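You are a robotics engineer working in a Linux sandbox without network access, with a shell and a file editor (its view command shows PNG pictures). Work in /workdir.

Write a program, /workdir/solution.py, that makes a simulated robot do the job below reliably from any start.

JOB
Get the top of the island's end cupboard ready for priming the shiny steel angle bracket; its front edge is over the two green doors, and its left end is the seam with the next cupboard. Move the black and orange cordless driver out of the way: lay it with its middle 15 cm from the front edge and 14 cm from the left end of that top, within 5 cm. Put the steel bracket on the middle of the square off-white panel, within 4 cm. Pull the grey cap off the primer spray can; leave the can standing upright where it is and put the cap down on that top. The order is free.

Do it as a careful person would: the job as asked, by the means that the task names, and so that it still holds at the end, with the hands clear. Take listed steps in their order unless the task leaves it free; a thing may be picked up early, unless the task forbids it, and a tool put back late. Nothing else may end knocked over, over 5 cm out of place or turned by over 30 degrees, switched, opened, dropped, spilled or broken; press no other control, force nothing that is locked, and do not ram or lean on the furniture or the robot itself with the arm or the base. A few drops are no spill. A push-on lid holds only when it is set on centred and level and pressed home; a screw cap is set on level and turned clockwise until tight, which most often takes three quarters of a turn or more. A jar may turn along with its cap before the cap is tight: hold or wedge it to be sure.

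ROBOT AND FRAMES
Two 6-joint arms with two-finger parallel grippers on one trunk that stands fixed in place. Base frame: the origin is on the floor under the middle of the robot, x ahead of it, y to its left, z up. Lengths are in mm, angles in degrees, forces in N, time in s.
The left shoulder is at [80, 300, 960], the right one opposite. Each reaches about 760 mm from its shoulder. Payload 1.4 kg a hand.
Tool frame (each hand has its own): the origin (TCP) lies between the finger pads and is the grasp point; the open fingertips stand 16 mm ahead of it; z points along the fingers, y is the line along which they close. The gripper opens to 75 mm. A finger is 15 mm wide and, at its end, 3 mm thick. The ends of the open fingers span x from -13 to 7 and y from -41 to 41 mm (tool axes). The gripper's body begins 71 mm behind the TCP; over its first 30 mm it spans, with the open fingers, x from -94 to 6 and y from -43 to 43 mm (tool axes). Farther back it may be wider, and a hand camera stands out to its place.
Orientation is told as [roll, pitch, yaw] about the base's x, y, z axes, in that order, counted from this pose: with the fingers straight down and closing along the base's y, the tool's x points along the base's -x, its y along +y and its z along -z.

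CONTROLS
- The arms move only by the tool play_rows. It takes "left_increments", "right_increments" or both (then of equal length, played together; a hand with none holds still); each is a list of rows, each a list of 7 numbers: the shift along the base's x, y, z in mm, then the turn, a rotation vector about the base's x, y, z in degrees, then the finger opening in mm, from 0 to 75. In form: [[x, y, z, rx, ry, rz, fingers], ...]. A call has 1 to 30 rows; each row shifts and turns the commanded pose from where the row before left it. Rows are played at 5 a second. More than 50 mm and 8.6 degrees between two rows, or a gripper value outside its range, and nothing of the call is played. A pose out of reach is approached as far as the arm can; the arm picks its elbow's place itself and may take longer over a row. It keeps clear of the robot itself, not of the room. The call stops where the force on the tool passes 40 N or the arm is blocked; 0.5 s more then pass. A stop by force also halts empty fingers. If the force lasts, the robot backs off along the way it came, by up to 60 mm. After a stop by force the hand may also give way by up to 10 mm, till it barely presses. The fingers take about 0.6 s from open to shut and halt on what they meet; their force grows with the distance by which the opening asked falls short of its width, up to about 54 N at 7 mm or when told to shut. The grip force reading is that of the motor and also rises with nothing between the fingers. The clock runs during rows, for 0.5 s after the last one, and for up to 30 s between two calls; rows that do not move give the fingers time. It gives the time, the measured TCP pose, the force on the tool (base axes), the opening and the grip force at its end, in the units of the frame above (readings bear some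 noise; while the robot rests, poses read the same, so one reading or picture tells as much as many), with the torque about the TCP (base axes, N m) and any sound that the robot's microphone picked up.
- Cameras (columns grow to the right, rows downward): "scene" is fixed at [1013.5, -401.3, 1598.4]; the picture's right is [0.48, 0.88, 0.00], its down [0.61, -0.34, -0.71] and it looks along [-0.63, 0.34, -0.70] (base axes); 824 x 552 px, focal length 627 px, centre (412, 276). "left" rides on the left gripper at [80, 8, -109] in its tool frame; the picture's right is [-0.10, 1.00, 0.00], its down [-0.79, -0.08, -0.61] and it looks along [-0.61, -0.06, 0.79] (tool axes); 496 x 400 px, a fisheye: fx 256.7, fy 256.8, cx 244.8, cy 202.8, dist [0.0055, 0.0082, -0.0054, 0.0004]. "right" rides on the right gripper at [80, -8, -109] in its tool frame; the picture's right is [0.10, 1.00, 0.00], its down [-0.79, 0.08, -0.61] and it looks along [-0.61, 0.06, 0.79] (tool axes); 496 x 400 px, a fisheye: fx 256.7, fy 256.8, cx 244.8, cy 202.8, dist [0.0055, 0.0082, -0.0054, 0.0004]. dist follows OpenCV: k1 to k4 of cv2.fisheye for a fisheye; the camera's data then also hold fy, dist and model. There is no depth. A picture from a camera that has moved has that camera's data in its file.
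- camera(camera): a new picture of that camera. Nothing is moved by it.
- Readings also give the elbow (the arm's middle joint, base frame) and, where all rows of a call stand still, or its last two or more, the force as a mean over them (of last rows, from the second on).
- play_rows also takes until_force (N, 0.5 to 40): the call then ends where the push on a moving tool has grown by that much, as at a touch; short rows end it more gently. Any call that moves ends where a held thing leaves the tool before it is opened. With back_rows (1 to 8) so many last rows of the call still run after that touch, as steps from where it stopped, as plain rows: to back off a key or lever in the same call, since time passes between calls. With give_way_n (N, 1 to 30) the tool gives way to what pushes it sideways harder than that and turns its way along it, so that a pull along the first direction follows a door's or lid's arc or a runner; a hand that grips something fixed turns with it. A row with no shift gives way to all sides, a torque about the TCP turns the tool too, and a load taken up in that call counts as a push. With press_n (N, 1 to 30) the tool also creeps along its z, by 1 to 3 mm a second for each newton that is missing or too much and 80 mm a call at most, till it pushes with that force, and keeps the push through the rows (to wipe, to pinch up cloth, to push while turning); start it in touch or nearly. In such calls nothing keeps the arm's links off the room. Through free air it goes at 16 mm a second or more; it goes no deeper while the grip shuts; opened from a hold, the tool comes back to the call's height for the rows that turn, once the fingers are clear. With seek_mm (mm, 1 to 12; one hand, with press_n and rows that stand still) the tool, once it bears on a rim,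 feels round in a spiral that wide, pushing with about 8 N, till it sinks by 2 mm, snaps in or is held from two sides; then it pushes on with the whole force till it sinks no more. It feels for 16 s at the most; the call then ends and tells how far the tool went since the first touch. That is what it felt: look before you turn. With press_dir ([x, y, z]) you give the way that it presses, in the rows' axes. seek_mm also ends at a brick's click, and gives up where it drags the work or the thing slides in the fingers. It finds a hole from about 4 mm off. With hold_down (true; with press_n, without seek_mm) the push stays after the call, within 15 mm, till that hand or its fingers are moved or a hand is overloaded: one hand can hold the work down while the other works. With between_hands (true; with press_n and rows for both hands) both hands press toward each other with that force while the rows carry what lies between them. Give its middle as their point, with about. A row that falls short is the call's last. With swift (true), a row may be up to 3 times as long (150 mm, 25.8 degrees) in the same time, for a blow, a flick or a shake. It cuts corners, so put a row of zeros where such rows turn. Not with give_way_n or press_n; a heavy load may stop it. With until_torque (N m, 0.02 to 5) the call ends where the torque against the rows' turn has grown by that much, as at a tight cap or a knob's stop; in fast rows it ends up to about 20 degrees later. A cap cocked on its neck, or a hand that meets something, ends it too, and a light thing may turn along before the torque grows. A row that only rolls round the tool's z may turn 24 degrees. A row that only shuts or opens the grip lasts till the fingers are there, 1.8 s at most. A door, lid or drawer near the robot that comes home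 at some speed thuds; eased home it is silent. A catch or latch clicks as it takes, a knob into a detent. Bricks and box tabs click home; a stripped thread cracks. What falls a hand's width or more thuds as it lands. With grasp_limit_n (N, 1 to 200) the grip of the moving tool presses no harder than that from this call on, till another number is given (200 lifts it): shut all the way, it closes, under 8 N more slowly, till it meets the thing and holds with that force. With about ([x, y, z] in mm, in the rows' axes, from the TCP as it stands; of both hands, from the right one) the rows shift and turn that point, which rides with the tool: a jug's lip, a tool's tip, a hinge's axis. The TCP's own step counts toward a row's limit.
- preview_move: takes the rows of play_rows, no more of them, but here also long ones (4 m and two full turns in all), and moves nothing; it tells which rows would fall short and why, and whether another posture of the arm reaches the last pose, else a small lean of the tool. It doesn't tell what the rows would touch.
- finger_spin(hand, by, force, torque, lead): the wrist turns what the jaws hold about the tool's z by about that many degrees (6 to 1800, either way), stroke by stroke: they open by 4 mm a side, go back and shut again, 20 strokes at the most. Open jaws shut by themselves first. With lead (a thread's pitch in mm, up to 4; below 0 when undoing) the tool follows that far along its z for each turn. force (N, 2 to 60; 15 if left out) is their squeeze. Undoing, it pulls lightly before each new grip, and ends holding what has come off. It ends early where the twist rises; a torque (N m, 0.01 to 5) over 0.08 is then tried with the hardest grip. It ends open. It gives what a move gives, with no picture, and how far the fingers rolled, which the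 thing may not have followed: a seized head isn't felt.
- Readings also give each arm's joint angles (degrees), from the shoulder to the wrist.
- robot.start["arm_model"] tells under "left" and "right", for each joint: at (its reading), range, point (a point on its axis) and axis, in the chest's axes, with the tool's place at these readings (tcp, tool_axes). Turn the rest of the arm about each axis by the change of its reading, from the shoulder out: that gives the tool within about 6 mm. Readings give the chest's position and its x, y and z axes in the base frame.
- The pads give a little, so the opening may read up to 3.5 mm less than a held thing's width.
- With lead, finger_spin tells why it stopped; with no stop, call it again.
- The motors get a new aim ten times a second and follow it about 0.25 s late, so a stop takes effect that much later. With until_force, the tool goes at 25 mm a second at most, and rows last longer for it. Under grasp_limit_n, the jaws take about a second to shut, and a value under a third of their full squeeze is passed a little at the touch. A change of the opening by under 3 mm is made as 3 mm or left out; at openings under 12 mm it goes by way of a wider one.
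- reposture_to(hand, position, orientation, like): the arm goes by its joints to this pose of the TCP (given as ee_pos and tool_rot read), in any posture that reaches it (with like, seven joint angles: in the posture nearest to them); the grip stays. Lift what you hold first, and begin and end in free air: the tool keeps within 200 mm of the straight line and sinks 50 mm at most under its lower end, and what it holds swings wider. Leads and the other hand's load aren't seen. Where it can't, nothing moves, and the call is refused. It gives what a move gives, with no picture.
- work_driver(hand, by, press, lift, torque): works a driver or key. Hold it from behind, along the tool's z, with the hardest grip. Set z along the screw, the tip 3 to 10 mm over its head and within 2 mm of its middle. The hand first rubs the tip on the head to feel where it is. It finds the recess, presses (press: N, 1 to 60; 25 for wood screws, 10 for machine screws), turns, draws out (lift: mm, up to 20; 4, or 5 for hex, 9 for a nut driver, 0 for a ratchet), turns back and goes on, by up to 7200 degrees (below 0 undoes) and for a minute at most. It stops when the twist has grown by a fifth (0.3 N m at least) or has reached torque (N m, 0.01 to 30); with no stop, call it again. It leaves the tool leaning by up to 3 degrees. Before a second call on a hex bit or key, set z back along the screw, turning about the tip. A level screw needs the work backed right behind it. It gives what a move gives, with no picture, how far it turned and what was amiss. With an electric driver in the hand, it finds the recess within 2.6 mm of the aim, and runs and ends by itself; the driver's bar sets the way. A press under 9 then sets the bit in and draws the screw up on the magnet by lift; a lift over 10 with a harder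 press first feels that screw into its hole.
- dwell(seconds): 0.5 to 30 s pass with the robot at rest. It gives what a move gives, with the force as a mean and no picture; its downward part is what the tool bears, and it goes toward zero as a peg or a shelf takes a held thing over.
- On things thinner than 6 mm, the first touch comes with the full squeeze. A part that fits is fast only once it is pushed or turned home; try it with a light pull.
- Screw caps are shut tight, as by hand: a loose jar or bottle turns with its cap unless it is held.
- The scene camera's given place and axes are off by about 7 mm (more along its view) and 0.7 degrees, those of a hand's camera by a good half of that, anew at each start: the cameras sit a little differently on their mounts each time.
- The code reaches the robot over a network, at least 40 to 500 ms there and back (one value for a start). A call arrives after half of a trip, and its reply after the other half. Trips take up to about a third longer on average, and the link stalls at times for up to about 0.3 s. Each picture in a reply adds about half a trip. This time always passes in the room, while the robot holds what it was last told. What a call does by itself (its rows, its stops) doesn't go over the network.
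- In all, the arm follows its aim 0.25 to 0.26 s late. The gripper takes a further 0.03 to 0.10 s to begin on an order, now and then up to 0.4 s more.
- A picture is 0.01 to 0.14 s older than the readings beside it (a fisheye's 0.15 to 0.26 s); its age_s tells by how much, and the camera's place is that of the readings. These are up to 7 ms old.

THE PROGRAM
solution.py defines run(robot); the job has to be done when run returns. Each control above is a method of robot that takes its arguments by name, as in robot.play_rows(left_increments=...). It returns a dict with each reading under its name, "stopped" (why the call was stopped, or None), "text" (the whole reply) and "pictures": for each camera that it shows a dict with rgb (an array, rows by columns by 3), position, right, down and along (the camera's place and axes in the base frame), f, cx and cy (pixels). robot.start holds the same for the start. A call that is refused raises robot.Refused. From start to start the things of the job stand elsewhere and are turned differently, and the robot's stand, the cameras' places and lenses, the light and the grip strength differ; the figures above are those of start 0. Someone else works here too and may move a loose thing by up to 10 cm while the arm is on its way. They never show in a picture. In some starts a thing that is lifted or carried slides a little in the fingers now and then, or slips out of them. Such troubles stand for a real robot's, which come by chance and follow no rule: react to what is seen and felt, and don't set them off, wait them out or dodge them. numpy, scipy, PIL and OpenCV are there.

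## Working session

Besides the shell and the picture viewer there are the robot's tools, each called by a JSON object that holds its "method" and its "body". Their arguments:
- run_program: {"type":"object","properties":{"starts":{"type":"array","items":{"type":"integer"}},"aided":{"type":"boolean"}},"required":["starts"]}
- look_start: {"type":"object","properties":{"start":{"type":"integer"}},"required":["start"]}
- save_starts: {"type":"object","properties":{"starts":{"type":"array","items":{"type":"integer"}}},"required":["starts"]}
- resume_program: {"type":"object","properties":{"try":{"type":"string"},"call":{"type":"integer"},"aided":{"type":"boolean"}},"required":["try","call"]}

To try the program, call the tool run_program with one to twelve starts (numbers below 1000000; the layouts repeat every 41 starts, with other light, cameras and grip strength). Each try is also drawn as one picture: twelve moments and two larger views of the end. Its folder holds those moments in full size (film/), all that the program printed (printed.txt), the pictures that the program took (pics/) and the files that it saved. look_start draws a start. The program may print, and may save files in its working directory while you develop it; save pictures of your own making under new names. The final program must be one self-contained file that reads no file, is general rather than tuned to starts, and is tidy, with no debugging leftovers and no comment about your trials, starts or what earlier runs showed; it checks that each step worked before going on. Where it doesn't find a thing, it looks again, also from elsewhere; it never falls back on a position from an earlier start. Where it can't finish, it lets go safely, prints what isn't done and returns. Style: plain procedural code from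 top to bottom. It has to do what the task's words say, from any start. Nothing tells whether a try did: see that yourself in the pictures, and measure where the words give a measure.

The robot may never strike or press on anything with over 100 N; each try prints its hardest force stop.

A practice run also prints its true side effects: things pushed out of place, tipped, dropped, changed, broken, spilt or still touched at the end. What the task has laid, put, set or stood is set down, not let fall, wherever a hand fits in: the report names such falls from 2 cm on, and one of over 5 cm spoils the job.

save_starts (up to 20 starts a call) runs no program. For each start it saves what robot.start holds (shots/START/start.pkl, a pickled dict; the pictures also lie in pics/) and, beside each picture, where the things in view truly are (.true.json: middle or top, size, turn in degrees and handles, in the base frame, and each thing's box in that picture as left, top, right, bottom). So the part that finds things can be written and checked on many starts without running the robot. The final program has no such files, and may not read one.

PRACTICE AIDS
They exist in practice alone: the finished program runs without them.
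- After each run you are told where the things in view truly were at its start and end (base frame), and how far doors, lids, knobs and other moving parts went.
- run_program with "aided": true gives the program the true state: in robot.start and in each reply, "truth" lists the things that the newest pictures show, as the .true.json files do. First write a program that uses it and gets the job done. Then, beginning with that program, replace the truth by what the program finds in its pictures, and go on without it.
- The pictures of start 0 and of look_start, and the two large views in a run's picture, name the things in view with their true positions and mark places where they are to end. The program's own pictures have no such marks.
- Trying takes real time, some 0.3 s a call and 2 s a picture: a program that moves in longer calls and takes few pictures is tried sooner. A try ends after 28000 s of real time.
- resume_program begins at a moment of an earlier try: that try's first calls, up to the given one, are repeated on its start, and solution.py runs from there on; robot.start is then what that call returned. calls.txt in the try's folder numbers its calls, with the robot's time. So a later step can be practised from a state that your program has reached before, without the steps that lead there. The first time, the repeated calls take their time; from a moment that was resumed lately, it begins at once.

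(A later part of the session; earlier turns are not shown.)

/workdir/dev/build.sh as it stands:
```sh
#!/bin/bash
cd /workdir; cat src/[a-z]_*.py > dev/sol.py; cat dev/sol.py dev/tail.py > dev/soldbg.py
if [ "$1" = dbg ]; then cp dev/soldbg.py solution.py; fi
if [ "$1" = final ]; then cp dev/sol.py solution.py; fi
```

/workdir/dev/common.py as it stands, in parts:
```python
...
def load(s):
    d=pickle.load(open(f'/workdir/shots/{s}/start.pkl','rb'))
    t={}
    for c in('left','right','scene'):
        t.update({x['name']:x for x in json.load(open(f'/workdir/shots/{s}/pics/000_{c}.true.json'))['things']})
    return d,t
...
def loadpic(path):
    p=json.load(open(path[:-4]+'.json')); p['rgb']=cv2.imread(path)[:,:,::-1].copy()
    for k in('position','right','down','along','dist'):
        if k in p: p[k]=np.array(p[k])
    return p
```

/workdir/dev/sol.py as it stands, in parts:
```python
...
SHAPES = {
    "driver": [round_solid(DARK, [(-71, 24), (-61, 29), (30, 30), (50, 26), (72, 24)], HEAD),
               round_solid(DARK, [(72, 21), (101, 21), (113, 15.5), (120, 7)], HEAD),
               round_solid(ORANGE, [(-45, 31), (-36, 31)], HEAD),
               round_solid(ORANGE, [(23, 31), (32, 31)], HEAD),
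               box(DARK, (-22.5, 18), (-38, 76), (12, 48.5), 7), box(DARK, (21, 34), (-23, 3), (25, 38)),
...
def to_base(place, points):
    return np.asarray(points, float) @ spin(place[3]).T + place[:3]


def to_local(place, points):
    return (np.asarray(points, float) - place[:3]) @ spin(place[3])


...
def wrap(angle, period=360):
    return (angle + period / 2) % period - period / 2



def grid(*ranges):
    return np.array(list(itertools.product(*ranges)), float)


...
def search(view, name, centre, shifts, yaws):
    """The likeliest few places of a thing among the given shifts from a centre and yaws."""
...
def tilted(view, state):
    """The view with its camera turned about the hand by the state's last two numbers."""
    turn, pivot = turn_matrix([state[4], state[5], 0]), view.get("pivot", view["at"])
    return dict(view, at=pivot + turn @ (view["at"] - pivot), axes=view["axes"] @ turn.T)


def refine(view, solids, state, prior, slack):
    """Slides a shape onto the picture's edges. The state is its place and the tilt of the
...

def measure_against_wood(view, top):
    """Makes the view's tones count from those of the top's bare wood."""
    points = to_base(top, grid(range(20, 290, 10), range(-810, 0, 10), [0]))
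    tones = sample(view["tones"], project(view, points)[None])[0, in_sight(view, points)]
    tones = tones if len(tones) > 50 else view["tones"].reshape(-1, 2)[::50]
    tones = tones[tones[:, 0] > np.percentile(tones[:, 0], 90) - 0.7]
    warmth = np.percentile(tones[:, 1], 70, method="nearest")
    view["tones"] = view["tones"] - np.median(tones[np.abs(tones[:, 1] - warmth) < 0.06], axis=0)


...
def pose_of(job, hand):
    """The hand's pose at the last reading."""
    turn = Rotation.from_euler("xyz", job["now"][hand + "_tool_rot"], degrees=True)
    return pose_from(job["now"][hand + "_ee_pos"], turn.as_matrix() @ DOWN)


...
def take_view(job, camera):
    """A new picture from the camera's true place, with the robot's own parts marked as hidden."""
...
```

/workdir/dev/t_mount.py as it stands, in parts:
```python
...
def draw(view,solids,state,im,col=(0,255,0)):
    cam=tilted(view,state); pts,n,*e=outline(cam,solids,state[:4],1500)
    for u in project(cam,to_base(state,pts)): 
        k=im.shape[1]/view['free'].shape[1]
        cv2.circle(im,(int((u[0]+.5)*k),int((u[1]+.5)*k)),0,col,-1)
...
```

View /workdir/start0/pics/000_scene.png

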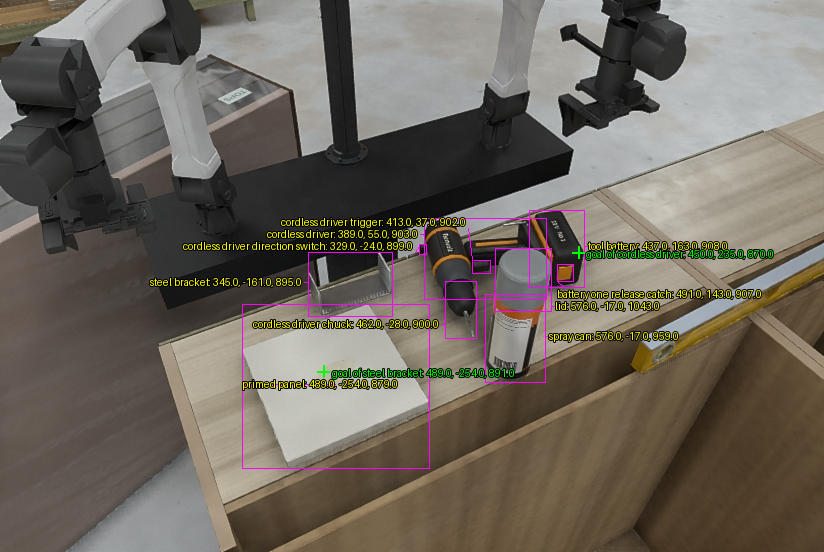

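```bash
cd /workdir && cat dev/common.py dev/t_mount.py | head -80; cat dev/t_hand.py | head -60; cat dev/last.sh; cat dev/dry.py; tail -5 runs/007_start0/calls.txt
```

```text
import json,pickle,glob,os
import numpy as np, cv2
from scipy.spatial.transform import Rotation as Rot
from scipy.optimize import least_squares
np.set_printoptions(precision=1,suppress=True,linewidth=170)
def axes(p): return np.array([p['right'],p['down'],p['along']],float)
def proj(p,P,R=None,c=None):
    R=axes(p) if R is None else R; c=np.array(p['position']) if c is None else c
    q=(np.asarray(P,float)-c)@R.T
    if 'dist' in p:
        r=np.hypot(q[...,0],q[...,1])+1e-9; th=np.arctan2(r,q[...,2]); k=p['dist']
        d=th*(1+k[0]*th**2+k[1]*th**4+k[2]*th**6+k[3]*th**8)/r
        return np.stack([p['cx']+p['f']*d*q[...,0],p['cy']+p['fy']*d*q[...,1]],-1)
    return np.stack([p['cx']+p['f']*q[...,0]/q[...,2],p['cy']+p['f']*q[...,1]/q[...,2]],-1)
def corners(t):
    s=np.array(t['size'])/2
    c=np.array([[a,b,d] for a in(-1,1) for b in(-1,1) for d in(-1,1)])*s
    R=Rot.from_euler('xz',[t.get('tilt',0),t['yaw']],degrees=True).as_matrix()
    return c@R.T+t['centre']
def truecam(p,things):
    ts=[t for t in things if 'size' in t and 'box' in t and 'centre' in t and (t.get('tilt',0)==0 or 'driver' in t['name'] or 'battery' in t['name'])]
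    R0=axes(p); c0=np.array(p['position'])
    def res(v):
        R=R0@Rot.from_rotvec(v[:3],degrees=True).as_matrix().T
        out=[]
        for t in ts:
            u=proj(p,corners(t),R,c0+v[3:])
            out+=list(np.r_[u.min(0),u.max(0)]-t['box'])
        return np.r_[out,v[:3]*0.01,v[3:]*0.005]
    r=least_squares(res,np.zeros(6),loss='soft_l1')
    return r.x,np.sqrt(np.mean(r.fun**2)),len(ts)
def toolR(rpy):
    return Rot.from_euler('xyz',rpy,degrees=True).as_matrix()@np.diag([-1,1,-1.])
def load(s):
    d=pickle.load(open(f'/workdir/shots/{s}/start.pkl','rb'))
    t={}
    for c in('left','right','scene'):
        t.update({x['name']:x for x in json.load(open(f'/workdir/shots/{s}/pics/000_{c}.true.json'))['things']})
    return d,t
def rect(p,z,xr,yr,s,R=None,c=None):
    xs=np.arange(xr[1],xr[0],-1/s); ys=np.arange(yr[1],yr[0],-1/s)
    X,Y=np.meshgrid(xs,ys,indexing='ij')
    u=proj(p,np.stack([X,Y,X*0+z],-1),R,c).astype(np.float32)
    return cv2.remap(np.ascontiguousarray(p['rgb'][:,:,::-1]),u[...,0],u[...,1],cv2.INTER_CUBIC)
def grid(im,xr,yr,s,step=50):
    for x in range(int(np.ceil(xr[0]/step))*step,int(xr[1]),step):
        r=int((xr[1]-x)*s); cv2.line(im,(0,r),(10,r),(255,0,0),1); cv2.putText(im,str(x),(12,r+4),0,0.4,(255,0,0),1)
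    for y in range(int(np.ceil(yr[0]/step))*step,int(yr[1]),step):
        r=int((yr[1]-y)*s); cv2.line(im,(r,0),(r,10),(255,0,0),1); cv2.putText(im,str(y),(r-10,22),0,0.4,(255,0,0),1)
    return im
def loadpic(path):
    p=json.load(open(path[:-4]+'.json')); p['rgb']=cv2.imread(path)[:,:,::-1].copy()
    for k in('position','right','down','along','dist'):
        if k in p: p[k]=np.array(p[k])
    return p
import sys,time; sys.path.insert(0,'/workdir/dev')
from common import *
import sol
from sol import *
def draw(view,solids,state,im,col=(0,255,0)):
    cam=tilted(view,state); pts,n,*e=outline(cam,solids,state[:4],1500)
    for u in project(cam,to_base(state,pts)): 
        k=im.shape[1]/view['free'].shape[1]
        cv2.circle(im,(int((u[0]+.5)*k),int((u[1]+.5)*k)),0,col,-1)
if __name__=='__main__':
  ims=[]; M={'left':[],'right':[]}
  for s in range(20):
    d,t=load(s); o=''
    for c in HANDS:
        t0=time.time(); v=make_view(d['pictures'][c]); P=np.array(d[c+'_ee_pos']); R=toolR(d[c+'_tool_rot'])
        m,sc=find_mount(v,P,R); nom=(v['at']-P)@R; M[c].append(m-nom)
        o+=f'{c} {m-nom} {sc:.2f} {time.time()-t0:.1f}s  '
        if s in(0,10,12):
            im=cv2.resize(d['pictures'][c]['rgb'][:,:,::-1],None,fx=2,fy=2,interpolation=cv2.INTER_CUBIC); im=(255*(im/255.)**0.6).astype(np.uint8)
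            draw(dict(v,at=m,axes=v['axes']@R),finger_solids(75),np.zeros(6),im); ims.append(im[280:700,100:900])
    print(s,o)
  for c in M: print(np.mean(M[c],0),np.std(M[c],0))
  cv2.imwrite('dev/c.png',np.vstack([np.hstack(ims[i*2:i*2+2]) for i in range(3)]))
import sys,time; sys.path.insert(0,'/workdir/dev')
from common import *
from sol import *
from t_mount import draw
from fitshape import tplace
d,t=load(0)
class Rb:
    def camera(s,camera): return s.r
rb=Rb()
job={'robot':rb,'now':d,'load':{h:np.zeros((0,4)) for h in HANDS},'things':{'top':np.array([300,375,870,0.])},'mounts':{}}
for h in HANDS: job['mounts'][h],sc=find_hand_mount(make_view(d['pictures'][h]),pose_of(job,h)); print(h,job['mounts'][h],sc)
L4=pickle.load(open('runs/004_start0/log.pkl','rb')); L5=pickle.load(open('runs/005_start0/log.pkl','rb'))
ims=[]
for L,i,n in [(L4,0,'driver'),(L4,1,'driver'),(L4,2,'driver'),(L4,7,'can'),(L4,8,'can'),(L4,9,'can'),(L5,0,'can'),(L4,10,'can'),(L4,11,'can'),(L4,12,'can'),(L5,2,'can'),(L5,7,'open can')]:
    tag,c,r,now=L[i]; rb.r=r; job['now']=now
    t0=time.time(); v=take_view(job,c); tp=tplace(t,n.split()[-1])
    st,sc=locate(v,n,tp[:3],NEARBY,[tp[3]])
    print(i,c,n,pose_of(job,c),'err',st-np.r_[tp,0,0],'%.2f %.1fs'%(sc,time.time()-t0))
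    im=r['pictures'][c]['rgb'][:,:,::-1].copy(); im[v['free']<130]//=2
    draw(v,SHAPES[n],st,im); ims.append(im)
cv2.imwrite('dev/c.png',np.vstack([np.hstack(ims[i:i+4]) for i in range(0,12,4)]))
#!/bin/bash
d=$(ls -d /workdir/runs/* | tail -1); echo $d; cat $d/printed.txt | sed 's/  */ /g' | cut -c1-${1:-260}
"""Dry run of the planning with an ideal fake robot and true places."""
import sys,time; sys.path.insert(0,'/workdir/dev')
from common import load,Rot
import numpy as np, sol
from sol import *
np.set_printoptions(precision=0,suppress=True,linewidth=200)
NM={'driver':'cordless driver','bracket':'steel bracket','panel':'primed panel','can':'spray can'}
def setpose(job,h,p):
    job['now'][h+'_ee_pos']=p[:3].copy(); job['now'][h+'_tool_rot']=Rot.from_matrix(axes_of(p)@DOWN).as_euler('xyz',degrees=True)
MIN=[]
def rep(job,h,poses,tag,taking=None):
    g=gaps(job,h,poses,balls_of(job,h),taking).min(0)
    d={n:int(x) for n,x in zip(['reach','arm',*job['things']],g) if x<LIM and not(n in('top',taking) and x>3)}
    if d: print('     ',tag,h[0],d)
def f_travel(job,h,goal,*a):
    r=plan_route(job,h,goal); rep(job,h,between(r,25),'route'); setpose(job,h,goal)
def f_take(job,h,name,grip):
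    p=hand_pose(job['things'][name],grip); job['now'][h+'_width']=OPENING[name]
    print('   take',h,name,grip,p[3])
    f_travel(job,h,backed(p,STANDOFFS[0])); rep(job,h,np.linspace(backed(p,STANDOFFS[0]),p,8),'reach',name); setpose(job,h,p); job['now'][h+'_width']=WIDTH[name]
def f_lay(job,h,name,grip,goal):
    p=hand_pose(goal,grip); print('   lay',h,name,goal,p[3]); f_travel(job,h,raised(p,LIFT))
    job['load'][h]=NO_LOAD; job['holding'].pop(h); job['now'][h+'_width']=OPENING[name]; job['things'][name]=goal
    rep(job,h,np.linspace(backed(p,85),p,8),'leave',name); setpose(job,h,backed(p,85))
def f_pull(job,a,b):
    p=pose_of(job,b); setpose(job,b,pushing(b,p,14,p[:3])); return True
def f_letgo(job,h): job['now'][h+'_width']=75; setpose(job,h,backed(pose_of(job,h),85))
sol.travel=f_travel; sol.take=f_take; sol.lay=f_lay; sol.pull_apart=f_pull; sol.let_go=f_letgo
sol.bear=lambda *a:None; sol.go_straight=lambda job,h,g,*a:setpose(job,h,g)
LIM=16
def make(s):
    d,t=load(s); c=t['island end cupboard top']['top']
    job={'now':dict(d),'things':{'trunk':np.zeros(4),'top':np.array([c[0]-150,c[1]+418,870,0.])},'opening':dict.fromkeys(HANDS,75),'load':dict.fromkeys(HANDS,NO_LOAD),'holding':{},'near':{}}
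    for n in NM: job['things'][n]=np.r_[t[NM[n]]['centre'][:2],870,t[NM[n]]['yaw']*(n!='can')]
    return job
def go(job):
    for part in('driver','cap','bracket'):
        try: park(job); do_part(job,part,[])
        except RuntimeError as e: print('   FAIL',part,e); return
    park(job)
if __name__=='__main__':
  for s in map(int,sys.argv[1:]):
    job=make(s); t0=time.time(); print('start',s,{n:p.tolist() for n,p in job['things'].items() if n!='trunk'})
    go(job); print('   %.0fs'%(time.time()-t0))
124 304.7 s play_rows
125 306.5 s play_rows
126 309.7 s play_rows
127 314.0 s play_rows
128 314.4 s camera
```

View /workdir/runs/007_start0/pics/046_right.png

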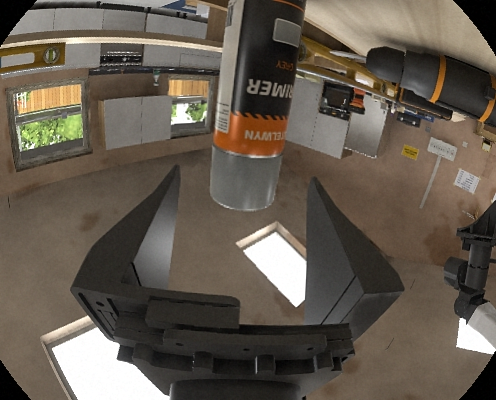

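```bash
cd /workdir && python - <<'EOF'
import re
def sub(path, old, new):
    s=open(path).read(); assert s.count(old)==1,(path,old,s.count(old)); open(path,'w').write(s.replace(old,new))
sub('src/b_shapes.py','period / 2\n\n\n\ndef grid','period / 2\n\n\ndef grid')
sub('src/c_see.py','''def measure_against_wood(''','''def aim(view, name, expected, slack):
    """The state in which a hand's camera sees a thing that is expected within the slack, and its score."""
    shifts = grid(*[np.linspace(-2.4, 2.4, 9)] * 3) * slack[:3]
    starts = [expected] + [np.r_[place, expected[4:]]
                           for place in search(tilted(view, expected), name, expected[:3], shifts, [expected[3]])]
    fits = [refine(view, SHAPES[name], start, expected, slack) for start in starts]
    return max(fits, key=lambda fit: fit[1] - 0.01 * np.sum(((fit[0] - expected) / slack) ** 2))


def measure_against_wood(''')
EOF
dev/build.sh
cat > dev/replay.py <<'EOF'
"""Recorded views of a run: yields (n, camera, job, view maker)."""
import sys,time; sys.path.insert(0,'/workdir/dev')
from common import loadpic,glob,pickle,os,json
import numpy as np, cv2, sol
from sol import *
from t_mount import draw
np.set_printoptions(precision=1,suppress=True,linewidth=200)
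class Rb:
    def __init__(s,path): s.path=path
    def camera(s,camera): return {'pictures':{camera:loadpic(s.path)}}
def views(run):
    d=glob.glob(f'/workdir/runs/{int(run):03d}_*')[0]; out={}
    pics=[p for p in sorted(glob.glob(d+'/pics/*.png')) if not os.path.basename(p).startswith('000')]
    mounts=pickle.load(open(d+'/mounts.pkl','rb')); f=open(d+'/views.pkl','rb')
    while True:
        try: n,cam,now,things,load=pickle.load(f)
        except EOFError: break
        assert cam in pics[n-1]
        out[n]=(cam,{'robot':Rb(pics[n-1]),'now':now,'things':things,'load':load,'mounts':mounts,'gripped':{}})
    return out
def picture(job,view,shade=True):
    im=loadpic(job['robot'].path)['rgb'][:,:,::-1].copy()
    if shade: im[view['free']<(130 if 'pivot' in view else 800)]//=2
    return im
EOF
cat > dev/t_aim.py <<'EOF'
from replay import *
V=views(7); ims=[]
for ns,name in [((6,8,10),'driver'),((14,16),'can'),((19,21,23),'can'),((25,27,29),'can'),((33,35,37),'bracket')]:
    exp=None
    for n in ns:
        cam,job=V[n]; v=take_view(job,cam); t0=time.time()
        if exp is None: exp=np.r_[job['things'][name],0,0]; base=exp; slack=np.array([8,8,7,4,3,3.])
        st,sc=aim(v,name,exp,slack); print(n,cam,name,pose_of(job,cam),st-base,'%.2f %.1fs'%(sc,time.time()-t0))
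        exp=st; slack=np.array([4,4,3,2,1,1.])
        im=picture(job,v); draw(v,SHAPES[name],st,im)
        for o in job['things']:
            if o in SHAPES and o not in(name,'trunk'):
                p=job['things'][o]; q=np.r_[to_base(st,to_local(base,p[:3])),p[3]+st[3]-base[3],st[4:]]
                try: draw(v,SHAPES[o],q,im,(0,0,255))
                except Exception as e: pass
        ims.append(im)
ims=ims[:1]+ims[3:]
cv2.imwrite('dev/c.png',np.vstack([np.hstack(ims[i:i+4]) for i in range(0,12,4)]))
EOF
cd dev && python t_aim.py 2>&1 | tail -20; ls c.png dev/c.png 2>/dev/null
```

```text
6 left driver [ 394.8  104.4 1005.4 -108.1    4.    81.6] [-0.6  0.   1.6 -0.4  0.6 -0.5] 0.85 0.6s
8 left driver [ 398.1   97.7  968.5 -108.6    4.    81.6] [-0.9 -0.3  1.7 -0.4  0.8 -0.5] 0.81 0.6s
10 left driver [ 398.3   92.6  937.2 -108.8    3.9   81.1] [-1.2 -0.6  2.1 -0.4  0.6 -0.3] 0.81 0.8s
14 right can [ 507.5 -102.8 1000.6   49.3    0.1   12.1] [  0.2   2.  -14.5   0.5  -0.9  -1.2] 0.91 0.4s
16 right can [545.5 -50.6 967.2  50.6   3.6   3.8] [  6.5   0.  -12.7   0.4  -0.5  -1.3] 0.36 0.4s
19 right can [ 520.6 -113.   998.4   59.4    0.1   12.4] [ -2.6  -0.8 -12.2   1.   -1.5  -1.6] 0.93 0.3s
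21 right can [542.2 -71.4 981.3  60.7   2.1  11. ] [  0.5  -2.8 -10.9   0.9  -0.8  -1.7] 0.87 0.4s
23 right can [560.9 -51.7 978.1  59.8   1.5  12. ] [ 1.9 -3.7 -9.8  1.   0.2 -2.2] 0.60 0.4s
25 left can [ 543.2   73.3 1097.   -69.1    0.1   26.2] [-5.4  4.5 -4.7 -0.5  3.9  2.1] 0.74 0.3s
27 left can [ 553.    40.2 1071.8  -70.5    1.1   21.7] [-5.8  6.  -1.6 -0.4  4.5  2.1] 0.52 0.4s
29 left can [ 559.9   18.4 1057.   -70.2    0.1   20.9] [-4.4  4.4 -0.7 -0.9  4.4  2.4] 0.44 0.4s
33 right bracket [ 272.9 -213.5  986.3   -2.7    0.2   50.2] [ 7.4 -2.  -7.5  1.9  0.2 -7. ] 0.89 0.2s
35 right bracket [ 310.3 -220.   939.8   -1.2   -0.1   56.3] [ 7.  -2.9 -8.4  2.5 -1.2 -6.9] 0.86 0.2s
37 right bracket [ 328.7 -222.   919.5   -0.4    1.1   57.1] [  7.3  -2.2 -10.7   3.6  -2.2  -6.2] 0.86 0.2s
c.png
```

```bash
cd /workdir && python dev/t_aim.py >/dev/null; ls -la dev/c.png
```

```text
-rw-r--r-- 1 agent agent 3540972 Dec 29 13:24 dev/c.png
```

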